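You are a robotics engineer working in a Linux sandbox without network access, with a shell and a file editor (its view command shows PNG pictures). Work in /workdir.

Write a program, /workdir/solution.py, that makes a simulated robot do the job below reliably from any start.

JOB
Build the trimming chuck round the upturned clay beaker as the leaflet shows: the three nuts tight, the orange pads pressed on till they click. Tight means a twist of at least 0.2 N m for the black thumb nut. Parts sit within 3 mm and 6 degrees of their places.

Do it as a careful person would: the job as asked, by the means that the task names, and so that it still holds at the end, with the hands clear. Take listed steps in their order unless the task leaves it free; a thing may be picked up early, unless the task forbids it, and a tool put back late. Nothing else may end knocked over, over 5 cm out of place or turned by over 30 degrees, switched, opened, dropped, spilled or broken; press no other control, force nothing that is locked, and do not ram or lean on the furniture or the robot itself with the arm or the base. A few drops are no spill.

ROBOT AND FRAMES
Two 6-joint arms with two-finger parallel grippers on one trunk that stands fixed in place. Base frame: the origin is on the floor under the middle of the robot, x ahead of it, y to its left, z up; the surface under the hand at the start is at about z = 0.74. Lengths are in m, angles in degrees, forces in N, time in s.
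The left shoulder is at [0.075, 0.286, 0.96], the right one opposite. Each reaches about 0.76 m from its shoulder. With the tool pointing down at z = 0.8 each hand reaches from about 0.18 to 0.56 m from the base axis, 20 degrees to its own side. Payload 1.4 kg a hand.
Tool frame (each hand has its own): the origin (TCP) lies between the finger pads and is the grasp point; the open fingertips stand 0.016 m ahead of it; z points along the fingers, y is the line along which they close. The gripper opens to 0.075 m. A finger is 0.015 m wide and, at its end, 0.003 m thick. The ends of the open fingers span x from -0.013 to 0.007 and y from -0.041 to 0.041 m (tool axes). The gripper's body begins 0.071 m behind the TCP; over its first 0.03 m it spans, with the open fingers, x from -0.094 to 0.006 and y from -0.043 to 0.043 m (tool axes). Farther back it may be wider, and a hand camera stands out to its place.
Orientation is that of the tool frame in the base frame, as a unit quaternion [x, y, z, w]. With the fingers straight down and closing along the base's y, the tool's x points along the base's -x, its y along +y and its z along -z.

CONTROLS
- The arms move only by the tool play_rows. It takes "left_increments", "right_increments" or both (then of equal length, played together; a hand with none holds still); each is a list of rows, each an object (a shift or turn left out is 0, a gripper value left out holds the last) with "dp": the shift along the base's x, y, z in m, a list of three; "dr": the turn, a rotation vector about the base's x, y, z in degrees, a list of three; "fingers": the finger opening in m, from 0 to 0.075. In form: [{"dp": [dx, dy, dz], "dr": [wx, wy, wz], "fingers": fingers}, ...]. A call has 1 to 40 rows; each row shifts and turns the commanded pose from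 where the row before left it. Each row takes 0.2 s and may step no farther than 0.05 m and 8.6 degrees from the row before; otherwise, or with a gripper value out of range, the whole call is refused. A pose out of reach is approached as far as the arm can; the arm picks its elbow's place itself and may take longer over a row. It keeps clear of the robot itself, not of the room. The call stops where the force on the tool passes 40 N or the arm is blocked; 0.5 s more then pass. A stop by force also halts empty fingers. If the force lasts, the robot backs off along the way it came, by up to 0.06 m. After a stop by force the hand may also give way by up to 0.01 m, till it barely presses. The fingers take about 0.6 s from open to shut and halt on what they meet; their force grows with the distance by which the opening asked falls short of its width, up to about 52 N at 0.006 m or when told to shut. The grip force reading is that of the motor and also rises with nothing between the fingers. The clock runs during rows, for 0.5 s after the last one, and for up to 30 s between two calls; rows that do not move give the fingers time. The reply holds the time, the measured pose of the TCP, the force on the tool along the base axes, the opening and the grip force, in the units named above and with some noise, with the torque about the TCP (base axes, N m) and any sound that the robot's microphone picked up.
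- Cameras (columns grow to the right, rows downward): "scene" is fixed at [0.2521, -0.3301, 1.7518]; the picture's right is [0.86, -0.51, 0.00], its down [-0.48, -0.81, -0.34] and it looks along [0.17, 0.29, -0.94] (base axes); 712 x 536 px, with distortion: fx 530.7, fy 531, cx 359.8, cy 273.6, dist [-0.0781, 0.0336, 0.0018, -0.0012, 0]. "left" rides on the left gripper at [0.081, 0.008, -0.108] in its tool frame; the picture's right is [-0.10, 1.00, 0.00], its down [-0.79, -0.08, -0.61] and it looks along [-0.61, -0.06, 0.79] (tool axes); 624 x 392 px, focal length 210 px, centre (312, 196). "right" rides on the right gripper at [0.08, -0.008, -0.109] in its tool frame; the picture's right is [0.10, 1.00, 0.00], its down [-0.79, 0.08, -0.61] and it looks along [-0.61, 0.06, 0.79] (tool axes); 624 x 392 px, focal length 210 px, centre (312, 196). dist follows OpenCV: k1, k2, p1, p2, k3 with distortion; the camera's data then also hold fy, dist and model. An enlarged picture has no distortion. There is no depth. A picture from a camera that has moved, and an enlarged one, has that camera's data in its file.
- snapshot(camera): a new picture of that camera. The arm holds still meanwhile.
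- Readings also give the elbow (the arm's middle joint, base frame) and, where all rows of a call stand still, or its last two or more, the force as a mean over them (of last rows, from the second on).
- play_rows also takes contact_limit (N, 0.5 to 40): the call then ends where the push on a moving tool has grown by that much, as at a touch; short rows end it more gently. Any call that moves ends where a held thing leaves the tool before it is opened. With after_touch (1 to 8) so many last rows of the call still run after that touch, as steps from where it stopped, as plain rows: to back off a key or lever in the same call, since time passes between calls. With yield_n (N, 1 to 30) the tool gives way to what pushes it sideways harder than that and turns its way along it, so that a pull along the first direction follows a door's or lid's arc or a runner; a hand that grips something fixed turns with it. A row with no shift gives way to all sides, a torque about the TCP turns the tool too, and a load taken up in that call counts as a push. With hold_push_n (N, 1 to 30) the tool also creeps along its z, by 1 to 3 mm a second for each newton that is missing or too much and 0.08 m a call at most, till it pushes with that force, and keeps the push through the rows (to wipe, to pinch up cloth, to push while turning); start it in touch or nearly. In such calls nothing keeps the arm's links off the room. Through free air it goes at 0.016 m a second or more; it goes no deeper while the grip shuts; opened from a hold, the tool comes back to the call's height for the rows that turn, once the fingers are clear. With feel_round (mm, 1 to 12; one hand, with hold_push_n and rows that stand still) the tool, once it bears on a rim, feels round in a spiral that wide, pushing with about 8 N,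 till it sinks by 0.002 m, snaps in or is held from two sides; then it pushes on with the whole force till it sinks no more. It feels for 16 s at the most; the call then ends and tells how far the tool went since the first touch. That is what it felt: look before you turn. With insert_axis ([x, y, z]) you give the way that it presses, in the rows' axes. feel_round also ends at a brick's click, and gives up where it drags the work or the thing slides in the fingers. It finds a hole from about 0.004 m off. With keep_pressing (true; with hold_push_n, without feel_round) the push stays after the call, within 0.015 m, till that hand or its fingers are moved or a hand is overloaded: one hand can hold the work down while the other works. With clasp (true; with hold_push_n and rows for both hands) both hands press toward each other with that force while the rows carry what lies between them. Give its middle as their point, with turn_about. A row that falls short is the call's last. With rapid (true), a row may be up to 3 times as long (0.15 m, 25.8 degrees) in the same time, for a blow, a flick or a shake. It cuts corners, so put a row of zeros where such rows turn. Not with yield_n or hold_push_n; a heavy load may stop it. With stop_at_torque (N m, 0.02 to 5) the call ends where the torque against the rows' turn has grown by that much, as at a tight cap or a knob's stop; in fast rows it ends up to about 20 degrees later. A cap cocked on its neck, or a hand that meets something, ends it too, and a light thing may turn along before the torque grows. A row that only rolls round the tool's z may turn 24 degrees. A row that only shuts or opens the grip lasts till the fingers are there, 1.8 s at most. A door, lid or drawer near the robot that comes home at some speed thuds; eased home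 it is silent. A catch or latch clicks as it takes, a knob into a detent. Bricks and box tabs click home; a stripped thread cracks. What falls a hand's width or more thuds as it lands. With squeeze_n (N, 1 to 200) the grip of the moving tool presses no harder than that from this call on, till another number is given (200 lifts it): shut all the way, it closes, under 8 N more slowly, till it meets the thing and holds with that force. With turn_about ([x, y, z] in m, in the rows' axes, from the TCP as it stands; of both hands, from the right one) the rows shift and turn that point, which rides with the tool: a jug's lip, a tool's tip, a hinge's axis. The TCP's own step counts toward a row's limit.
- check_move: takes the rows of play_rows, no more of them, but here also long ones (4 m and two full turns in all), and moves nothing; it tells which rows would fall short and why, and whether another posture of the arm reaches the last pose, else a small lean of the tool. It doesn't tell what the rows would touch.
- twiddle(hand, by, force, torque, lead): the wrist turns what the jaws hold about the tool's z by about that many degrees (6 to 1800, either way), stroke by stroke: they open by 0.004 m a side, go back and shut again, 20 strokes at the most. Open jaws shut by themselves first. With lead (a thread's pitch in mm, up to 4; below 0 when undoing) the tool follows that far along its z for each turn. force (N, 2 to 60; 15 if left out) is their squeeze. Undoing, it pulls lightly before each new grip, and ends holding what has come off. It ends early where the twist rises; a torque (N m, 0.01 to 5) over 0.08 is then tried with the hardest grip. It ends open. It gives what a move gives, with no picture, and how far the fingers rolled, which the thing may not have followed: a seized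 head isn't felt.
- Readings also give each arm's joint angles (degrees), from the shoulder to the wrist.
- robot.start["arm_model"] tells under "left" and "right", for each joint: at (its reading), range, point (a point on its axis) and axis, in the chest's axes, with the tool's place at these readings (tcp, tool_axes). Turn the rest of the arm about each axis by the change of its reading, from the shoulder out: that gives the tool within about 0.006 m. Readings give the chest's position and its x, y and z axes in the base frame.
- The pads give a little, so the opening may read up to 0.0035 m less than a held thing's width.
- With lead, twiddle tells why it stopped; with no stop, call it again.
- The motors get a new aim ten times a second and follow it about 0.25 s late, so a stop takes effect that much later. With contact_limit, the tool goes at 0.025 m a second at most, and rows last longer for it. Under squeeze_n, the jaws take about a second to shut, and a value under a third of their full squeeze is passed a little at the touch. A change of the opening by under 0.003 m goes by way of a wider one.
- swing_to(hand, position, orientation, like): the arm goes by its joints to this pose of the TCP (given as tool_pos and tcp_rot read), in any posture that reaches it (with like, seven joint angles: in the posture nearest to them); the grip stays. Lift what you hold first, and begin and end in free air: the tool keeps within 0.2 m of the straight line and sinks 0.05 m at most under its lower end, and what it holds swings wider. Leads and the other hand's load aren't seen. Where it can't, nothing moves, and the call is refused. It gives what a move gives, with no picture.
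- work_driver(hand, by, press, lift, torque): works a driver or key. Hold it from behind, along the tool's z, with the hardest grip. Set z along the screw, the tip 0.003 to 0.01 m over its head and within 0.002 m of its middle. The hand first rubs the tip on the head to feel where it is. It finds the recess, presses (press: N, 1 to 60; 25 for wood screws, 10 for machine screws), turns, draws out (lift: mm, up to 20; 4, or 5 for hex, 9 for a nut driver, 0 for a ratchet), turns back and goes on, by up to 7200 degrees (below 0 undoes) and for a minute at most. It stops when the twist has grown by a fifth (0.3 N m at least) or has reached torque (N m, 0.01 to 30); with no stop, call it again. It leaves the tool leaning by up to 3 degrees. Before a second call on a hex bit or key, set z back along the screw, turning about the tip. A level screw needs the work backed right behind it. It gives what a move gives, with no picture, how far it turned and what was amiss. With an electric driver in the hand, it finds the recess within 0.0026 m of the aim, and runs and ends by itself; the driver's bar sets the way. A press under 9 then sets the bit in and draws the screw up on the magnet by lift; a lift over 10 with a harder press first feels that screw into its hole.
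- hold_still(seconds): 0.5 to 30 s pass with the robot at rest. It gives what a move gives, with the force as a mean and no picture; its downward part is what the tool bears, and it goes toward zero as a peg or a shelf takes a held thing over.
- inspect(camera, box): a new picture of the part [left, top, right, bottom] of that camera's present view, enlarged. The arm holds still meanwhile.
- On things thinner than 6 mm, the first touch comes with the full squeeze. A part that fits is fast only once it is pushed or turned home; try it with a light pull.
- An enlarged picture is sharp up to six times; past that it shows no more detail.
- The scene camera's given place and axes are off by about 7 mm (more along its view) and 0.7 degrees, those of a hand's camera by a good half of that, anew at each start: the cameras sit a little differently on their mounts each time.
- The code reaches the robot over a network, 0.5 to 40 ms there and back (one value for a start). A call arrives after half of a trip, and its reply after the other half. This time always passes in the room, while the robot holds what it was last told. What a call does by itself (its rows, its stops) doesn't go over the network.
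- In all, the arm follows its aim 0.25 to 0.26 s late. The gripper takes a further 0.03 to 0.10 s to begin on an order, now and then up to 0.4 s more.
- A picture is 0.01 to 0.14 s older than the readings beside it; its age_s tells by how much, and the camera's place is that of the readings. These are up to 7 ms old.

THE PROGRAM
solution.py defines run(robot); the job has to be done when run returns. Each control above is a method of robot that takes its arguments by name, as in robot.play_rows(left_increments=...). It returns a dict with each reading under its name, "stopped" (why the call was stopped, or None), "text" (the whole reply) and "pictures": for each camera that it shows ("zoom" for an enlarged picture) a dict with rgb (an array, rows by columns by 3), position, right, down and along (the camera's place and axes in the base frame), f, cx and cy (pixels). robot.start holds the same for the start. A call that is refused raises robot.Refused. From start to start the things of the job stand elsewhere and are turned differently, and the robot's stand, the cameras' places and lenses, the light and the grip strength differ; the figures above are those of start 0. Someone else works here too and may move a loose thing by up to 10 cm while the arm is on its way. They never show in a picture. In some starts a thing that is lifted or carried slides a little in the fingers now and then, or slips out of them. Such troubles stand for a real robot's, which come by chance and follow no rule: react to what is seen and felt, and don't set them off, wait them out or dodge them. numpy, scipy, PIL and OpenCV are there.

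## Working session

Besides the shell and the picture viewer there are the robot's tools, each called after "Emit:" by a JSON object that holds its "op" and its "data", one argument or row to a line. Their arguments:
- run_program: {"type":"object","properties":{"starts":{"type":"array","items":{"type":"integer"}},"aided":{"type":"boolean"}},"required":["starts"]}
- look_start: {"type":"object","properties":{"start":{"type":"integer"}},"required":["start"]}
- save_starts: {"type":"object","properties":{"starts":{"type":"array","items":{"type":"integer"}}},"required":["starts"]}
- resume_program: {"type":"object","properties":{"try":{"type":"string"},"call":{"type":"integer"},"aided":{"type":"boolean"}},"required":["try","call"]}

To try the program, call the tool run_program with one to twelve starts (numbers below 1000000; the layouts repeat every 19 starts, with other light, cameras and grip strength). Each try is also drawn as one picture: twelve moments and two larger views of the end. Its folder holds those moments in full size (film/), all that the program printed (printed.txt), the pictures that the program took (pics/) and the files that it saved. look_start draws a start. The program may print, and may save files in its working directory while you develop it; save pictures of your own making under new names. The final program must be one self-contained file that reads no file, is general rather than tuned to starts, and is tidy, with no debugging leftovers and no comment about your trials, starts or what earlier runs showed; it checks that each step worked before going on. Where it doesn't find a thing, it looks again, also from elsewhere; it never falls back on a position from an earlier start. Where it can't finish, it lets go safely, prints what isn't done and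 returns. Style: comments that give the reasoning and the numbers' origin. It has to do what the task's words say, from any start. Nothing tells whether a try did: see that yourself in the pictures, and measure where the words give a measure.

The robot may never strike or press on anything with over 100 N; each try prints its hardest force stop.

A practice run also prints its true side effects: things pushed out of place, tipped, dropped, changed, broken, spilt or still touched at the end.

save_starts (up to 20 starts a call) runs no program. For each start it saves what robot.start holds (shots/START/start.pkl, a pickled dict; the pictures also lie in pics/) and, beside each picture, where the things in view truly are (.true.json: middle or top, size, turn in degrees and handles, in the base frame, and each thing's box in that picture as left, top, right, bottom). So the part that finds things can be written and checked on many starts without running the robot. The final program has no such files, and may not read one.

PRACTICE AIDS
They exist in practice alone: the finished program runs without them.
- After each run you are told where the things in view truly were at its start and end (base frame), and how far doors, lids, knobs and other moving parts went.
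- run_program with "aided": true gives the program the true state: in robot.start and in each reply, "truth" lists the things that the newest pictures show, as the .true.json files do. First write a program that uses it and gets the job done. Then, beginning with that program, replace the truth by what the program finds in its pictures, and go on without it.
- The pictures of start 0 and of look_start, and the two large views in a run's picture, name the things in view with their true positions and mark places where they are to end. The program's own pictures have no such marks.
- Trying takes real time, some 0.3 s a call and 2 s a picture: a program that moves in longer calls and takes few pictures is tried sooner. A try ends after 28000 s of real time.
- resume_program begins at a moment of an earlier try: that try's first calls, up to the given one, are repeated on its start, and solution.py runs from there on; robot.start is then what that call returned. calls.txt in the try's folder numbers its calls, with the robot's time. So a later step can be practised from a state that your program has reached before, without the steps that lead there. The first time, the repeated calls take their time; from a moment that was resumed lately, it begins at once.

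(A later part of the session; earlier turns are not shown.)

```bash
cd /workdir; cat src/50_room.py src/60_eyes.py
```

```text
# ---------------------------------------------------------------- keeping clear of things

class Relief:
    """Heights of all that stands on the table, swollen sideways by a series of margins."""

    CELL = 2 * MM
    CORNER = np.array([-0.3, -0.9])     # the map covers what the two arms can reach
    CELLS = (650, 950)
    LAYERS = 14

    def __init__(self, ground, things):
        height = ground.copy()
        for thing in things:
            points = carry(thing.pose, part_skin(thing.kind, 1.5 * MM))
            np.maximum.at(height.ravel(), self.cells(points), points[:, 2])
        layers = [height]
        for i in range(1, self.LAYERS):     # crosses and squares in turn add up to an octagon
            shape = cv2.MORPH_CROSS if i % 2 else cv2.MORPH_RECT
            layers.append(cv2.dilate(layers[-1], cv2.getStructuringElement(shape, (3, 3))))
        self.layers = np.stack(layers).reshape(self.LAYERS, -1)

    @classmethod
    def cells(cls, points):
        index = ((points[..., :2] - cls.CORNER) / cls.CELL + 0.5).astype(int)
        return np.ravel_multi_index(np.moveaxis(index, -1, 0), cls.CELLS, mode="clip")

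    @classmethod
    def places(cls):
        return np.moveaxis(np.indices(cls.CELLS), 0, -1) * cls.CELL + cls.CORNER

    @classmethod
    def bare(cls):
        """The table, and the beam that carries the arms with the berth the controller gives it."""
        x, y = np.moveaxis(cls.places(), -1, 0)
        return np.where((x < 0.16) & (np.abs(y) < 0.455), 0.915, TABLE).astype(np.float32)

    def clearance(self, points):
        """Sideways room (m) of each set of points; below zero where they touch something."""
        cells, heights = self.cells(points), points[..., 2]
        sets, close = np.nonzero(self.layers[-1, cells] > heights)
        free = (self.layers[:, cells[sets, close]] <= heights[sets, close]).sum(0)
        layers = np.full(len(points), self.LAYERS)
        np.minimum.at(layers, sets, free)
        return (layers - 1) * self.CELL


def outline(arm, poses, opening=None, load=None):
    """Points on the hand, wrist, forearm and a held load, for each tool pose.

    They are lowered by what a tilt of two degrees can do, so that the margin under the
    gripper's body is wider than that under the fingertips.
    """
    poses = np.asarray(poses)
    local = arm.skin(opening)
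    if load is not None:
        local = np.r_[local, load]
    points = local @ poses[:, :3, :3].transpose(0, 2, 1) + poses[:, None, :3, 3]
    points[..., 2] -= 0.5 * MM + 0.035 * norm(local)
    _, joints, axes, _ = arm.linkage.solve(poses)
    across = axes[:, 1, None] * 0.04    # half the width of the links
    spine = spread_along(joints[:, 2:5], 9) - 0.05 * UP
    return np.concatenate([points, spine, spine + across, spine - across], 1)


def spread_along(corners, count):
    """Points along each line that joins the corners, count to a piece."""
    shares = np.linspace(0, 1, count)[:, None]
    points = corners[:, :-1, None] * (1 - shares) + corners[:, 1:, None] * shares
    return points.reshape(len(corners), -1, 3)


def beads(arm, poses):
    """Centres of balls, some 5 cm in radius, that together hold the arm at each pose."""
    poses = np.asarray(poses)
    hand = np.array([(-10, 0, -15), (-50, 0, -70), (0, 0, -70), (-44, 0, -120), (70, 0, -120)]) * MM
    return np.concatenate([spread_along(arm.linkage.solve(poses)[1][:, 1:5], 6),
                           hand @ poses[:, :3, :3].transpose(0, 2, 1) + poses[:, None, :3, 3]], 1)


def berth(arm, poses, other, other_poses=()):
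    """Room (m) between the arm at each pose and the other, where that is and is about to be."""
    theirs = beads(other, [other.pose, *other_poses]).reshape(-1, 3)
    between_them = beads(arm, poses)[:, :, None] - theirs
    return norm(between_them).min((1, 2)) - 0.10


def pulled_in(arm, poses, spare=8 * MM):
    """The poses drawn toward the arm's base as far as needed to leave it some spare reach."""
    poses = np.array(poses)
    for _ in range(4):
        short = np.maximum(spare - arm.linkage.solve(arm.roughly_as_read(poses))[3], 0)
        poses[:, :2, 3] -= unit(poses[:, :2, 3] - arm.linkage.base[:2]) * short[:, None]
    return poses


def sweep(arm, start, end, step):
    """Poses from start to end, swinging round the arm's base as the joints would."""
    def polar(pose):
        bearing, radius = arm.bearing(pose[:3, 3])
        azimuth = azimuth_of(pose)
        lean = rot(-UP * azimuth) @ pose[:3, :3]
        return np.array([bearing, radius, pose[2, 3], bearing + wrap(azimuth - bearing)]), lean

    (first, lean), (last, final_lean) = polar(start), polar(end)
    change, turn = last - first, rotvec(final_lean @ lean.T)
    length = norm(change[:3] * [max(first[1], last[1]), 1, 1])
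    count = int(max(length / step, np.hypot(change[3], norm(turn)) / (7.5 * DEG))) + 1
    poses = []
    for share in np.arange(1, count + 1) / count:
        bearing, radius, height, azimuth = first + share * change
        position = arm.linkage.base + [radius * np.cos(bearing), radius * np.sin(bearing), height]
        poses.append(frame(position, rot(UP * azimuth) @ rot(turn * share) @ lean))
    return poses


def route(arm, start, goal, relief, opening=None):
    """The lowest way up, across and down that keeps well clear of things, or None."""
    load = None if arm.held is None else carry(arm.grip, part_skin(arm.held.kind, 5 * MM))
    pace = 0.04 if load is None else 0.03
    ends = relief.clearance(outline(arm, [start, goal], opening, load))
    for height in np.arange(min(start[2, 3], goal[2, 3]), 1.1, 15 * MM):
        tops = pulled_in(arm, [raised(end, max(height - end[2, 3], 0)) for end in (start, goal)])
        across = pulled_in(arm, sweep(arm, *tops, pace / 3))
        # The arm trails its command and cuts corners, hence 15 mm under it and beside it.
        points = outline(arm, [tops[0], *across], opening, load) - 15 * MM * UP
        if relief.clearance(points).min() < 15 * MM or arm.room(across).min() < 2 * MM:
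            continue
        up, down = between(start, tops[0], 15 * MM), between(tops[1], goal, 15 * MM)
        if all(relief.clearance(outline(arm, leg, opening, load)).min() >= min(end, 6 * MM)
               for leg, end in zip((up, down), ends)):
            return [*up, *pulled_in(arm, sweep(arm, *tops, pace)), *down]
    return None


PITCHES = np.arange(-30, 67, 3) * DEG
TURN_STEP = 5 * DEG
AZIMUTHS = np.arange(72) * TURN_STEP


@functools.lru_cache(None)
def grip_table(kind):
    """Tool poses on a part at the origin, for each pitch and azimuth."""
    return np.array([[grip_pose(kind, np.eye(4), azimuth, pitch) for azimuth in AZIMUTHS]
                     for pitch in PITCHES])


def awkwardness(arm, poses, relief, opening, rise=25 * MM, slack=0.0):
    """How awkward each tool pose is, to be reached from that far above (inf: impossible).

    A lean, a turned wrist, a stretched arm, a narrow gap and a blocked view each cost precision.
    """
    turn = wrap(azimuth_of(poses) - arm.bearing(poses[..., :3, 3])[0])
    pitch = np.arctan2(-poses[..., 2, 0], -poses[..., 2, 2])
    costs = np.abs(pitch - 12 * DEG) / (30 * DEG) + (turn / (70 * DEG)) ** 2
    possible = arm.linkage.room(poses) > -25 * MM
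    near = poses[possible]
    if len(near):
        above = near.copy()
        above[:, 2, 3] += rise
        room = np.minimum(arm.room(near), arm.room(above))
        extra = np.where(room < 2 * MM + slack, np.inf, 3 * np.exp(-np.abs(room) / (10 * MM)))
        reached = np.isfinite(extra)
        if reached.any():
            clear = relief.clearance(outline(arm, near[reached], opening))
            extra[reached] += np.where(clear < 3 * MM + slack, np.inf, 5 * np.exp(-clear / (5 * MM)))
            sight = np.linspace(arm.mount[:3, 3], PAD_MIDDLE, 20)[:-3]
            sight = sight @ near[:, :3, :3].transpose(0, 2, 1) + near[:, None, :3, 3]
            extra += relief.clearance(sight) < 8 * MM
        costs[possible] += extra
    costs[~possible] = np.inf
    return costs


def grip_costs(arm, kind, place, relief, spare=7 * MM, slack=0.0):
    """The awkwardness of holding a part that stands at place, for each pitch and azimuth."""
    return awkwardness(arm, frame(place) @ grip_table(kind), relief, open_for(kind, spare), slack=slack)


class Carry:
    """The best way to take a part from one place to another, for each turn it may be given.

    The pitch must be the same at both ends for the part to stay upright. Costs are
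    tables by arm, pitch and azimuth; a round part may be turned by any amount.
    """

    def __init__(self, kind, here, there):
        turns = np.arange(len(AZIMUTHS))
        self.total = np.stack([here + np.roll(there, -turn, -1) for turn in turns])
        costs = self.total.min((1, 2, 3))
        self.turns = turns if kind == "slider" else np.full_like(turns, costs.argmin())
        self.costs = costs[self.turns]

    def choice(self, turn):
        """The arm's index, the pitch, and the azimuths at the two ends."""
        turn = self.turns[turn]
        arm, pitch, azimuth = np.unravel_index(self.total[turn].argmin(), self.total.shape[1:])
        return arm, PITCHES[pitch], AZIMUTHS[azimuth], AZIMUTHS[azimuth] + AZIMUTHS[turn]


def chained(first, second):
    """Costs of two carries in a row by total turn, and the first one's share of that turn."""
    table = np.stack([cost + np.roll(second, turn) for turn, cost in enumerate(first)])
    return table.min(0), table.argmin(0)


# ---------------------------------------------------------------- looking

STANDING = doubt((4, 4, 0.2), (0.1, 0.1, 4))        # a loose part as the scene camera places it
FRESH_GRIP = doubt(2, 3)
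FOUND = 0.4     # share of a part's visible edges that a picture must bear out
RESTLESS = doubt(0.2, 0.3)      # what a held part may do between two looks


class Eyes:
    """The three cameras, and joint fits of the hands and the parts to their pictures."""

    def __init__(self, robot, arms, things):
        self.robot, self.arms, self.things = robot, arms, things
        self.lenses = {name: robot.start["pictures"][name] for name in ("scene", "left", "right")}
        # The stated error of the scene camera, which is larger along its view.
        self.scene = Picture(self.lenses["scene"]).given
        self.scene_spread = doubt((8, 8, 14), 0.8)

    def camera(self, arm):
        return self.scene if arm is None else arm.pose @ arm.mount

    def enlarge(self, name, box, scale=1):
        data = self.robot.inspect(camera=name, box=[int(round(v)) for v in box])["pictures"]["zoom"]
        rgb = cv2.resize(data["rgb"], None, fx=scale, fy=scale)
        return Picture({**data, "rgb": rgb, **{key: data[key] * scale for key in ("f", "cx", "cy")}})

    def shoot(self, arm, centre, radius):
        """A picture, by a hand's camera or else the scene's, of a ball that big round centre."""
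        name = arm.side if arm else "scene"
        lens = self.lenses[name]
        size = np.array(lens["rgb"].shape[1::-1])
        local = carry(inverse(self.camera(arm)), centre)
        local[2] = max(local[2], 0.02)
        flat = local[:2] / local[2]
        k1, k2 = lens.get("dist", (0, 0))[:2]
        middle = flat * (1 + k1 * (flat @ flat) + k2 * (flat @ flat) ** 2) * lens["f"]
        # Enlarging past six times shows no more.
        half = size / 2 * np.clip(2 * radius / local[2] * lens["f"] / size[1], 1 / 6, 1)
        middle = np.clip(middle + [lens["cx"], lens["cy"]], half, size - half)
        picture = self.enlarge(name, [*(middle - half), *(middle + half)])
        picture.arm = arm
        if arm:
            arm.note(picture.given @ inverse(arm.given_mount))
        return picture

    def calibrate(self, arm):
        """Find where the camera truly sits on its hand, from the outline of the open fingers."""
        arm.set_fingers(WIDE_OPEN)
        picture = self.enlarge(arm.side, [225, 140, 399, 250])
        arm.mount = arm.given_mount = inverse(arm.reading) @ picture.given
        fits = []
        for depth in np.arange(-9, 10, 3) * MM:     # a wrong scale would match one finger only
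            camera = Unknown(arm.given_mount, doubt(4, 0.2))
            camera.local = shifted(camera.guess, camera.guess[:3, 2] * depth)
            fits.append(Sighting(picture, camera, finger_outline(), Unknown(np.eye(4))))
            align(fits[-1:])
            adjust(fits[-1:], (8, 5, 3, 1.5, 1))
        best = max(fits, key=lambda fit: fit.share)
        arm.mount = best.camera.local
        return best.share > 0.8

    def blockers(self, picture, camera, poses, tools):
        """What may hide things in a picture, each as (owner, solids, pose, margin)."""
        found = [(thing, thing.shape.solids, unknown, 0.3 * MM) for thing, unknown in poses.items()]
        for arm in self.arms:
            if arm is picture.arm:
                found.append((arm, arm.solids()[:9], tools[arm], 1 * MM))
            else:
                found.append((arm, arm.solids(), tools[arm], 2.5 * MM))
                joints = arm.linkage.solve(arm.pose)[1]
                links = [Convex(np.concatenate([corners(*[(-0.045, 0.045)] * 3) + end for end in ends]))
                         for ends in zip(joints[1:4], joints[2:5])]
                found.append((arm, links, Unknown(np.eye(4)), 0.0))
        return found

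    def sightings(self, picture, camera, poses, tools, shown):
        """A sighting of each of the shown things that lies within the picture."""
        eye = camera.pose[:3, 3]

        def cone(solids, unknown):
            points = carry(unknown.pose, [solid.middle for solid in solids])
            middle = points.mean(0)
            reach = (norm(points - middle) + [solid.reach for solid in solids]).max() + 0.02
            return unit(middle - eye), np.arcsin(min(reach / norm(middle - eye), 1))

        def overlap(a, b):
            return np.arccos(np.clip(a[0] @ b[0], -1, 1)) < a[1] + b[1]

        middle, corner = unit(picture.rays(camera.pose, [picture.size / 2, (0, 0)]))
        view = middle, 1.3 * np.arccos(middle @ corner)
        blockers = [(b, cone(b[1], b[2])) for b in self.blockers(picture, camera, poses, tools)]
        found = {}
        for thing in shown:
            own = cone(thing.shape.solids, poses[thing])
            if overlap(own, view):
                near = [b for b, other in blockers
                        if b[0] is not thing and (b[0] in self.arms or overlap(own, other))]
                found[thing] = Sighting(picture, camera, thing.shape, poses[thing],
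                                        lambda near=near: [(s, u.pose, g) for _, s, u, g in near])
        return found

    def study(self, pictures, wanted):
        """Fit the hands and the things to pictures just taken.

        Returns the share of each wanted thing's visible edges that was found (None if too
        few are visible). Only what was found is learnt from.
        """
        tools = {arm: Unknown(arm.pose, arm.spread) for arm in self.arms}
        scene = Unknown(self.scene, self.scene_spread)
        poses = {thing: Unknown(thing.pose, thing.spread) for thing in self.things}
        for arm in self.arms:
            if arm.held:
                poses[arm.held] = Unknown(arm.grip, arm.grip_spread + RESTLESS, tools[arm])
        shown = [*wanted, *(t for t in self.things if t not in wanted and t.fitted)]
        cameras = {arm: Unknown(arm.mount, None, tools[arm]) for arm in self.arms} | {None: scene}
        seen = [self.sightings(p, cameras[p.arm], poses, tools, shown) for p in pictures]
        every = [sighting for group in seen for sighting in group.values()]
        if not every:
            return dict.fromkeys(wanted)
        align([s for group in seen for thing, s in group.items() if thing in wanted] or every)
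        adjust(every)
        shares = {}
        for thing in shown:
            own = [group[thing] for group in seen if thing in group]
            count = sum(s.count for s in own)
            shares[thing] = sum(s.matched for s in own) / count if count >= 12 else None
        self.last = seen, shares
        if any(shares[thing] is not None and shares[thing] < FOUND for thing in wanted):
            return {thing: shares[thing] for thing in wanted}
        for arm in self.arms:
            if tools[arm].spread is not tools[arm].doubt:
                arm.learn(tools[arm])
        self.scene, self.scene_spread = scene.local, scene.spread + doubt(0.1, 0.01)
        for thing in shown:
            unknown = poses[thing]
            if unknown.doubt is not None and (shares[thing] or 0) >= FOUND:
                thing.pose = unknown.pose
                holder = next((arm for arm in self.arms if arm.held is thing), None)
                if holder:
                    holder.grip, holder.grip_spread = unknown.local, unknown.spread
                else:
                    # Half of the old doubt is kept, as one look shares its errors with the next.
                    thing.spread = (unknown.spread + thing.spread) / 2
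        return {thing: shares[thing] for thing in wanted}
```

```bash
cd /workdir; cat src/65_survey.py src/70_moves.py
```

```text
# ---------------------------------------------------------------- surveying the table

# What the kit holds, large things first, so that each is struck from the view before smaller
# ones are sought.
KIT = {"plate": 1, "rack": 1, "rod": 3, "beaker": 1, "cone": 1, "slider": 3, "pad": 3,
       "spinner": 1, "nut": 3, "pin": 1}

# Colours as logarithms of their ratio to the table's, which cancels light and colour cast:
# ranges of brightness, of red over green and of green over blue. Steel has no colour of its own.
ANY, GREY = (-9, 9), (-0.16, 0.16)
TINTS = {
    "table": ((-0.8, 0.17), GREY, GREY), "plate": ((0.1, 9), GREY, GREY),
    "cone": ((0.1, 9), GREY, GREY), "nut": ((-9, -0.27), (-0.25, 0.25), (-0.3, 0.3)),
    "slider": (ANY, (-9, -0.15), (-9, -0.1)), "pad": (ANY, (0.45, 9), (0.1, 9)),
    "beaker": ((-9, 0), (0.35, 9), (0.2, 9)), "spinner": (ANY, (0.03, 0.5), (0.3, 9)),
    "rack": (ANY, (0.15, 0.75), (0.3, 9)), "steel": (ANY, (-0.3, 0.3), (-0.3, 0.3)),
}
# The turns worth trying, in degrees: up to the thing's symmetry, in steps its fit can bridge.
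YAWS = {"plate": range(0, 120, 3), "rack": range(0, 180, 4), "slider": range(0, 360, 12)}
SURE = 0.65         # a fit this good is taken without looking further
TALLEST = 0.2       # things that are not of the kit are taken to be no higher than this


def box_mean(grid, width):
    cells = 2 * round(width / Relief.CELL / 2) + 1
    return cv2.blur(grid.astype(np.float32), (cells, cells))


class Overview:
    """All that one camera (a hand's, or else the scene's) sees of the table."""

    def __init__(self, eyes, arm=None):
        self.eyes, self.arm = eyes, arm
        self.name = arm.side if arm else "scene"
        self.size = np.array(eyes.lenses[self.name]["rgb"].shape[1::-1])
        # Doubled, a pixel is about a millimetre of table for either kind of camera.
        self.picture = eyes.enlarge(self.name, [0, 0, *self.size], scale=2)
        self.places = Relief.places()
        self.reachable = np.min([a.bearing(self.places)[1] for a in eyes.arms], 0) < 0.85
        self.reachable &= Relief.bare() < TABLE + MM
        self.struck = np.zeros(self.picture.size[::-1], bool)
        self.measure_tints()
        for thing in eyes.things:
            self.strike(thing)

    def sample(self, image, heights):
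        """The image as it falls on the map's cells at those heights; zero outside the view."""
        points = np.dstack([self.places, np.broadcast_to(heights, Relief.CELLS)])
        pixels = self.picture.project(self.eyes.camera(self.arm), points)[0]
        return cv2.remap(image.astype(np.float32), pixels.astype(np.float32), None, cv2.INTER_NEAREST)

    def measure_tints(self):
        """Most of what the arms can reach is table; its colour is followed across the picture."""
        logs = np.log(cv2.GaussianBlur(self.picture.rgb, (0, 0), 1).astype(np.float32) + 8)
        self.tints = logs @ np.array([[1 / 3, 1, 0], [1 / 3, -1, 1], [1 / 3, 0, -1]], np.float32)
        x, y = np.moveaxis(self.places, -1, 0)
        middle = self.sample(self.tints, TABLE)[(x > 0.2) & (x < 0.65) & (np.abs(y) < 0.5)]
        self.tints -= np.median(middle[middle[:, 0] > np.log(9)], axis=0)
        plain = (np.abs(self.tints) < [0.2, 0.1, 0.1]).all(-1, keepdims=True)
        sums = np.dstack([self.tints * plain, plain]).astype(np.float32)
        sums = cv2.blur(cv2.blur(sums, (201, 201)), (201, 201))
        self.tints -= sums[..., :3] / (sums[..., 3:] + 0.1)

    def coloured(self, kind):
        low, high = np.array(TINTS[kind], np.float32).T
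        return cv2.inRange(self.tints, low, high) > 0

    def edgy(self):
        """Where nine enlarged pictures show sharp edges: all that gives thin steel away."""
        edgy = np.zeros_like(self.struck)
        for corner in itertools.product((0, 0.3, 0.6), repeat=2):
            tile = self.eyes.enlarge(self.name, [*self.size * corner, *self.size * np.add(corner, 0.4)])
            scale = self.picture.f / tile.f
            warp = np.c_[scale * np.eye(2), self.picture.centre - scale * tile.centre]
            edges = np.pad(norm(tile.grain)[8:-8, 8:-8], 8)
            edgy |= cv2.warpAffine(edges, warp, self.picture.size) > 0.6
        return edgy

    def silhouette(self, kind, pose, margin=0.0):
        """The pixels that a part would cover, and those within a margin of it."""
        covered = np.zeros_like(self.struck, np.uint8)
        for solid in SHAPES[kind].solids:
            pixels, depth = self.picture.project(self.eyes.camera(self.arm), carry(pose, solid.points))
            if depth.min() > 0.05:
                hull = cv2.convexHull(pixels.round().astype(np.int32))
                cv2.fillConvexPoly(covered, hull, 1)
                cv2.polylines(covered, [hull], True, 1, int(2 * margin * self.picture.f / depth.min()) + 1)
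        return covered > 0

    def strike(self, thing):
        """Mark the pixels that a known thing accounts for."""
        self.struck |= self.silhouette(thing.kind, thing.pose, 4 * MM)

    def likeness(self, kind, pose):
        """How well a pose suits the colours: the kind's own within it, the table's around it."""
        if kind != "plate" and pose[2, 3] > TABLE + 4 * MM:     # it is seen against its support
            return 1.0
        within, rim, beyond = (self.silhouette(kind, pose, margin * MM) for margin in (0, 4, 9))
        own = (self.coloured(kind if kind in TINTS else "steel") & ~self.struck)[within]
        plain = (self.coloured("table") | self.struck)[beyond & ~rim]
        if not own.size or not plain.size:
            return 0.0
        return min(own.mean() / 0.75, 1) * min(plain.mean() / 0.9, 1) ** 2

    def spots(self, kind, height, size):
        """Places (at that height) of patches of a kind's colour and size on the open table."""
        def around(grid):
            near, far = span + 16 * MM, span + 50 * MM
            return (box_mean(grid, far) * far ** 2 - box_mean(grid, near) * near ** 2) / (far ** 2 - near ** 2)

        span = size.max()
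        own = self.sample((self.coloured(kind) if kind in TINTS else self.edgy) & ~self.struck, height)
        plain = around(self.sample(self.coloured("table") | self.struck, height))
        patch = (box_mean(box_mean(own, span), span / 2) - around(own)) * span / size.min()
        peaks = (patch > 0.2) & (patch == ndimage.maximum_filter(patch, int(span / Relief.CELL) + 3))
        score = np.where(peaks & (plain > 0.35) & self.reachable, patch * plain ** 2, 0)
        spots = []
        while score.max() > 0 and len(spots) < 2 * KIT[kind] + 8:
            place = self.places.reshape(-1, 2)[score.argmax()]
            spots.append(np.r_[place, height])
            score[norm(self.places - place) < span / 2] = 0
        return spots

    def examine(self, kind, poses, slack):
        """Try poses of a part, each up to slack off, on a close-up; the best and how well it fits."""
        shape = SHAPES[kind]
        middle = carry(poses[0], shape.middle)
        picture = self.eyes.shoot(self.arm, middle, shape.reach + slack)
        camera = Unknown(self.eyes.camera(self.arm))
        blockers = [(t.shape.solids, t.pose, 0.3 * MM) for t in self.eyes.things
                    if norm(t.middle - middle) < t.shape.reach + shape.reach + 0.03]
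        pixel, depth = picture.project(camera.pose, middle)
        trials = []
        for pose in poses:
            trial = Sighting(picture, camera, shape, Unknown(pose), lambda: blockers)
            shift, score = best_shift(trial, int(slack * picture.f / depth))
            pose = shifted(pose, picture.ground(camera.pose, pixel + shift, middle[2]) - middle)
            trial.thing = Unknown(pose, STANDING)
            trials.append((score, trial))
        fits = []
        for _, trial in sorted(trials, key=lambda pair: -pair[0])[:3]:
            if trial.count >= 8:
                adjust([trial], (4, 2, 1))
                pose, edges = trial.thing.pose, trial.share * min(best_shift(trial, 1)[1] / 0.5, 1)
                fits.append((edges * self.likeness(kind, pose), pose))
        return max(fits, key=lambda fit: fit[0], default=(0, None))

    def trials(self, kind, hints):
        """Close-up fits of a kind at each place where one may stand, the likeliest first."""
        for pose in hints:
            yield self.examine(kind, [pose], 8 * MM)
        shape = SHAPES[kind]
        size = shape.bounds[1] - shape.bounds[0]
        if kind == "rod":
            for rack in [thing for thing in self.eyes.things if thing.kind == "rack"]:
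                yield from [self.examine(kind, [rack.pose @ hole], 4 * MM) for hole in RACK_HOLES]
            return
        level = PLATE_FACE if kind == "plate" else TABLE
        for spot in self.spots(kind, level + shape.middle[2], size[:2]):
            poses = [upright(*spot[:2], level, yaw * DEG) @ frame(-shape.middle * [1, 1, 0])
                     for yaw in YAWS.get(kind, [0])]
            yield self.examine(kind, poses, 12 * MM + 0.1 * size.max())

    def find(self, kind, least, hints=()):
        """Add to the known things what is missing of a kind and fits at least that well."""
        known = [thing for thing in self.eyes.things if thing.kind == kind]
        missing, fits = KIT[kind] - len(known), []
        for quality, pose in self.trials(kind, hints) if missing else ():
            if quality > least and all(apart(pose, thing.pose) > 12 * MM for thing in known):
                fits = [fit for fit in fits if apart(pose, fit[1]) > 12 * MM or fit[0] > quality]
                if all(apart(pose, fit[1]) > 12 * MM for fit in fits):
                    fits.append((quality, pose))
            if kind != "rod" and sum(quality > SURE for quality, _ in fits) == missing:
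                break
        self.log = sorted([(round(q, 2), p[:2, 3].round(3)) for q, p in fits if p is not None], key=lambda f: -f[0])
        for _, pose in sorted(fits, key=lambda fit: -fit[0])[:missing]:
            self.eyes.things.append(Thing(kind, pose, STANDING))
            self.strike(self.eyes.things[-1])

    def clutter(self):
        """How high unknown things can be in each cell, going by where the table shows.

        A thing that stands in a cell hides the table behind every point of its height.
        """
        # A black thing's lit top is no darker than a shadow, but lies close to its dark parts.
        known = ndimage.binary_dilation(self.struck, iterations=6)
        black = ndimage.binary_opening((self.tints[..., 0] < -0.9) & ~known, iterations=3)
        dim = ndimage.binary_dilation(black, iterations=25) & (self.tints[..., 0] < -0.25)
        covered = (dim | ~self.coloured("table")) & ~known
        covered = cv2.morphologyEx(covered.astype(np.uint8), cv2.MORPH_OPEN, np.ones((5, 5)))
        # Small grey islands are drawings on a leaflet rather than table.
        _, patches, stats, _ = cv2.connectedComponentsWithStats(1 - covered)
        free = (covered == 0) & (stats[patches, cv2.CC_STAT_AREA] > 150 ** 2)
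        possible = np.ones(Relief.CELLS, bool)
        heights = np.full(Relief.CELLS, TABLE, np.float32)
        for height in np.arange(0, TALLEST, 10 * MM) + TABLE:
            possible &= self.sample(free, height) == 0
            heights[possible] = height + 10 * MM
        return heights


# ---------------------------------------------------------------- handling

REGRIP = 1.5    # what setting a part down on the way counts as, against awkwardness


class Hands:
    """Both arms and the cameras at work on the things of one table."""

    def __init__(self, robot):
        self.robot = robot
        self.arms = [Arm(robot, "left"), Arm(robot, "right")]
        self.things = []
        self.eyes = Eyes(robot, self.arms, self.things)
        self.ground = np.full(Relief.CELLS, TABLE + TALLEST, np.float32)
        self.plate = self.bench = None

    def other(self, arm):
        return self.arms[1 - self.arms.index(arm)]

    def loose(self, kind):
        return [thing for thing in self.things if thing.kind == kind and not thing.fitted]

    def relief(self, *without):
        held = [arm.held for arm in self.arms]
        return Relief(self.ground, [t for t in self.things if t not in held and t not in without])

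    def look(self, wanted, centre, radius, *arms):
        """Fit things to close-ups by these arms' cameras (None: the scene's).

        Tells whether the first thing was found and none of the others is plainly missing.
        """
        shares = self.eyes.study([self.eyes.shoot(arm, centre, radius) for arm in arms], wanted)
        return shares[wanted[0]] is not None and all(s is None or s >= FOUND for s in shares.values())

    def find_again(self, thing, margin, *arms):
        """Look at one part, held or not, where it is believed to be."""
        holder = next((arm for arm in self.arms if arm.held is thing), None)
        middle = carry(holder.pose @ holder.grip if holder else thing.pose, thing.shape.middle)
        if not self.look([thing], middle, thing.shape.reach + margin, *arms):
            raise Trouble(f"the {thing.kind} is not where it should be")

    # ------------------------------------------------------------ getting about

    def aloft(self, arm, bearing=None, pitch=10 * DEG):
        """A pose high and near the arm's base; without a bearing, well to its own side."""
        if bearing is None:
            bearing = 85 * DEG if arm.side == "left" else -85 * DEG
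        place = arm.linkage.base + [0.26 * np.cos(bearing), 0.26 * np.sin(bearing), 1.0]
        return frame(place, tool_axes(bearing, pitch))

    def make_room(self, arm, way):
        """Send the other arm aside if it stands in this one's way."""
        other = self.other(arm)
        if berth(arm, way, other).min() < min(0.03, berth(arm, [arm.pose], other)[0] - MM):
            self.travel(other, self.aloft(other, 40 * DEG if other.side == "left" else -40 * DEG))

    def travel(self, arm, goal, opening=None):
        """Go to a pose by a clear way."""
        relief = self.relief()
        width = arm.opening if opening is None else max(opening, arm.opening)
        way = route(arm, arm.pose, goal, relief, width)
        if way is None:
            middle = self.aloft(arm, arm.bearing(arm.pose[:3, 3])[0])
            legs = [route(arm, *ends, relief, width) for ends in ((arm.pose, middle), (middle, goal))]
            if None in legs:
                raise Trouble(f"the {arm.side} arm finds no clear way")
            way = legs[0] + legs[1]
        self.make_room(arm, way)
        arm.follow(way, opening)

    def take_post(self, worker, centre, lowest):
        """Bring the idle hand's camera to where it sees the work across the worker's own view.

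        Returns the idle arm, or None (the scene camera) if it has no such place.
        """
        arm = self.other(worker)
        own_view = unit((centre - self.eyes.camera(worker)[:3, 3]) * [1, 1, 0])
        poses = [arm.pose]
        for way, rise, distance, aside in itertools.product(
                np.arange(0, 360, 12) * DEG, np.array([22, 35, 50]) * DEG, (0.23, 0.3, 0.4, 0.5),
                np.array([-30, 0, 30]) * DEG):
            eye = centre + distance * rot(UP * way) @ [-np.cos(rise), 0, np.sin(rise)]
            # 22 degrees off the tool's axis the view passes well beyond the fingertips.
            axes = tool_axes(way + aside, 68 * DEG - rise)
            poses.append(frame(eye - axes @ arm.mount[:3, 3], axes))
        relief, poses = self.relief(), np.array(poses)
        for allowed in (lambda: arm.linkage.room(poses) > 25 * MM,
                        lambda: berth(arm, poses, worker, [lowest]) > 0.05,
                        lambda: relief.clearance(outline(arm, poses, WIDE_OPEN) - 0.02 * UP) > 0.02):
            poses = poses[allowed()]
            if not len(poses):
                return None
        cameras = poses @ arm.mount
        sight = centre - cameras[:, :3, 3]
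        moves = norm(poses[:, :3, 3] - arm.pose[:3, 3])
        costs = (1.5 * (unit(sight * [1, 1, 0]) @ own_view) ** 2 + norm(sight) / 0.3
                 + 0.4 * (moves > MM) + 0.3 * moves + 6 * (1 - (unit(sight) * cameras[:, :3, 2]).sum(1)))
        blockers = [(worker.solids(), worker.pose, 3 * MM)]
        blockers += [(t.shape.solids, t.pose, -0.3 * MM) for t in self.things
                     if t is not worker.held and norm(t.place - centre) < 0.25]
        points = centre + corners((-0.012, 0, 0.012), (-0.012, 0, 0.012), (0, 0.006))

        def cost_with_view(i):
            own = [(arm.solids(WIDE_OPEN)[:9], poses[i], 3 * MM)]
            return costs[i] + 4 * hidden(points, cameras[i, :3, 3], blockers + own).mean()

        for i in sorted(np.argsort(costs)[:60], key=cost_with_view)[:6]:
            if moves[i] < MM:
                return arm
            way = route(arm, arm.pose, poses[i], relief, WIDE_OPEN)
            if way and berth(arm, way, worker).min() > min(0.02, berth(arm, [arm.pose], worker)[0] - MM):
                arm.follow(way, WIDE_OPEN)
                return arm
        return None

    # ------------------------------------------------------------ taking stock

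    def survey(self):
        """Find every loose part afresh, and how high other things may stand.

        The scene camera looks with the arms aside and with them ahead, as each hides some of
        the table. The hands' cameras add views from the side. Doubtful fits are taken last.
        """
        for arm in self.arms:
            self.travel(arm, self.aloft(arm), WIDE_OPEN)
        hints = [thing for thing in self.things if not thing.fitted]
        self.things[:] = [thing for thing in self.things if thing.fitted]
        self.ground = np.full_like(self.ground, TABLE + TALLEST)
        hulls = []

        def take_in(arm, least):
            view = Overview(self.eyes, arm)
            for kind in KIT:
                view.find(kind, least, [thing.pose for thing in hints if thing.kind == kind])
                if self.plate is None and self.things:
                    self.anchor(self.things[0])
                if self.plate is None:
                    return
            hulls.append(view.clutter())

        def face(arm, aside):
            ahead = arm.bearing(self.plate.place)[0] if self.plate else 0.0
            aside = aside if arm.side == "left" else -aside
            self.travel(arm, self.aloft(arm, np.clip(ahead, -1, 1) + aside, 30 * DEG))

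        take_in(None, SURE)
        for arm in self.arms:
            face(arm, 0.0)
        take_in(None, SURE)
        if self.plate is None:
            take_in(None, FOUND)
        if self.plate is None:
            raise Trouble("the plate is nowhere to be seen")
        for arm in self.arms:
            if self.register(arm):
                take_in(arm, SURE)
                face(arm, 40 * DEG)
                take_in(arm, SURE)
        for aside in (None, 0.0, 40 * DEG):
            if len(self.things) < sum(KIT.values()):
                for arm in self.arms:
                    self.travel(arm, self.aloft(arm)) if aside is None else face(arm, aside)
                take_in(None, FOUND)
        self.ground = np.maximum(np.min(hulls, 0), Relief.bare())
        if self.bench is None:  # between the parts as they were laid out there is surely table
            self.bench = ConvexHull([thing.place[:2] for thing in self.things], qhull_options="QJ")

    def anchor(self, plate):
        """The plate, as first seen, fixes the frame that cameras and arms are fitted into."""
        self.plate, plate.spread, plate.fitted = plate, None, True
        self.look([plate], plate.place, 0.13, None)

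    def register(self, arm):
        """Tie an arm to the plate; its camera is first tied to its fingers."""
        for rise in (0, 20 * MM, 40 * MM):
            if rise:
                arm.glide(raised(arm.pose, 20 * MM))
            arm.calibrated = arm.calibrated or self.eyes.calibrate(arm)
            if arm.calibrated and self.look([self.plate], self.plate.place, 0.14, arm, None):
                return True
        return False

    # ------------------------------------------------------------ picking up and setting down

    def spare_spots(self, thing, relief, count=8):
        """Empty places on the table, the handiest for the two arms first."""
        height = relief.layers[0].reshape(relief.CELLS)
        room = ndimage.distance_transform_edt(height < TABLE + MM)[::5, ::5] * relief.CELL
        places = relief.places()[::5, ::5]
        radius = np.abs(np.array(thing.shape.bounds)[:, :2]).max()
        distances = np.array([arm.bearing(places)[1] for arm in self.arms])
        outside = (places @ self.bench.equations[:, :2].T + self.bench.equations[:, 2]).max(-1)
        costs = (np.abs(distances - 0.38).max(0) + 0.3 * norm(places - self.plate.place[:2])
                 - np.minimum(room, radius + 0.05))
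        costs[(room < radius + 0.022) | (distances.min(0) > 0.55) | (outside > 0.04)] = np.inf
        spots = []
        while len(spots) < count and np.isfinite(costs.min()):
            spots.append(np.r_[places.reshape(-1, 2)[costs.argmin()], TABLE])
            costs[norm(places - spots[-1][:2]) < 0.05] = np.inf
        return spots

    def plan(self, thing, goal):
        """The next carry toward a goal, as (cost, arm, pitch, azimuths, pose to go to).

        Where no one grip suits both ends, the part goes by way of a spare spot, where
        it can change hands and pitch and be turned.
        """
        kind, relief = thing.kind, self.relief(thing)

        def costs(place, **options):
            return np.array([grip_costs(arm, kind, place, relief, **options) for arm in self.arms])

        here, there = costs(thing.place), costs(goal[:3, 3], spare=RELEASE, slack=2 * MM)
        turn = round(wrap(heading(goal) - heading(thing.pose)) / TURN_STEP) % len(AZIMUTHS)
        direct = Carry(kind, here, there)
        best = direct.costs[turn], direct.choice(turn), goal
        if best[0] > here.min() + there.min() + REGRIP:
            for place in self.spare_spots(thing, relief):
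                spot = costs(place, slack=3 * MM)
                first, onward = Carry(kind, here, spot), Carry(kind, spot, there).costs
                onward = np.minimum(onward, chained(Carry(kind, spot, spot).costs, onward)[0] + REGRIP)
                total, share = chained(first.costs, onward)
                if total[turn] + REGRIP < best[0]:
                    best = (total[turn] + REGRIP, first.choice(share[turn]),
                            upright(*place, heading(thing.pose) + AZIMUTHS[share[turn]]))
        cost, (arm, pitch, *azimuths), pose = best
        return cost, self.arms[arm], pitch, azimuths, pose

    def straddle(self, arm, thing, azimuth, pitch, spare=7 * MM):
        """Bring the open fingers down on both sides of a part, looking at each stage."""
        clear = thing.shape.height - GRIPS[thing.kind][1] * MM

        def grip(height=0.0):
            return raised(grip_pose(thing.kind, thing.pose, azimuth, pitch), height)

        self.travel(arm, pulled_in(arm, [grip(clear + 25 * MM)])[0], open_for(thing.kind, spare))
        self.make_room(arm, [grip()])
        self.find_again(thing, 25 * MM, arm)
        arm.glide(grip(clear + 4 * MM))
        self.find_again(thing, 5 * MM, arm)
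        arm.glide(grip())
        self.find_again(thing, 5 * MM, arm)
        if norm(gap(grip(), arm.pose)[:3]) > 1.2 * MM:
            arm.glide(grip())

    def pick(self, arm, thing, azimuth, pitch):
        width, tips, squeeze = GRIPS[thing.kind]
        self.straddle(arm, thing, azimuth, pitch)
        arm.set_fingers(0.0, squeeze_n=squeeze)
        if abs(arm.opening - width * MM) > 4.5 * MM:
            raise Trouble(f"the fingers missed the {thing.kind}")
        arm.held, arm.grip, arm.grip_spread = thing, inverse(arm.pose) @ thing.pose, FRESH_GRIP
        arm.grip[1, 3] -= carry(arm.grip, [0, 0, (tips + 4) * MM])[1]     # the jaws centre it
        arm.glide(pulled_in(arm, [raised(arm.pose, 25 * MM)], 4 * MM)[0])
        self.check_hold(arm)

    def check_hold(self, arm, *watchers):
        """See how the part sits in the fingers now, as it may have slid."""
        thing = arm.held
        if arm.opening < (GRIPS[thing.kind][0] - 5) * MM:
            raise Trouble(f"the {thing.kind} has slipped out")
        arm.grip_spread = FRESH_GRIP
        self.find_again(thing, 12 * MM, arm, *watchers)

    def holding(self, arm, pose, azimuth, height=0.0):
        """The tool pose that puts the held part over pose; a round one may face any way."""
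        if arm.held.kind != "slider":
            pose = pose @ upright(0, 0, 0, azimuth - azimuth_of(pose @ inverse(arm.grip)))
        return raised(pose @ inverse(arm.grip), height)

    def lower(self, arm, pose, azimuth, end, leg=6 * MM, give=3 * MM):
        """Bring the held part down to a height over pose, or until it bears.

        The arm is a spring of some 2 N/mm, so how far it stays behind its command tells the
        push better than the force reading does. Returns the height that the part got to.
        """
        def reached():
            return (arm.pose @ arm.grip)[2, 3] - pose[2, 3]

        height = reached() - max(arm.lag[2], 0)
        while height > end + 1e-6 and arm.lag[2] < give:
            heights = np.linspace(height, max(height - leg, end), 4)[1:]
            height = heights[-1]
            if not arm.reach_for([self.holding(arm, pose, azimuth, h) for h in heights]):
                raise Trouble(f"the {arm.side} arm was stopped with the {arm.held.kind}")
        return reached()

    def let_go(self, arm):
        """Take the push off, open the fingers a little and draw them up clear of the part."""
        thing = arm.held
        arm.play([nudged(arm.reading, np.r_[0, 0, -MM, 0, 0, 0])] * 2)
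        thing.pose, thing.spread = arm.pose @ arm.grip, doubt(2, 2)
        arm.held = None
        arm.set_fingers(open_for(thing.kind, RELEASE), squeeze_n=200)
        self.rise_from(arm, thing)

    def rise_from(self, arm, thing):
        clear = thing.shape.height - GRIPS[thing.kind][1] * MM + 12 * MM
        arm.glide(pulled_in(arm, [raised(arm.pose, clear)], 3 * MM)[0])

    def set_down(self, arm, pose, azimuth):
        """Stand the held part on the table."""
        thing = arm.held
        self.travel(arm, self.holding(arm, pose, azimuth, 25 * MM))
        self.check_hold(arm)
        arm.glide(self.holding(arm, pose, azimuth, 6 * MM))
        self.lower(arm, pose, azimuth, -12 * MM, leg=3 * MM, give=2.5 * MM)
        self.let_go(arm)
        thing.pose, thing.spread = upright(*thing.place[:2], TABLE, heading(thing.pose)), STANDING
        self.find_again(thing, 10 * MM, arm)
```

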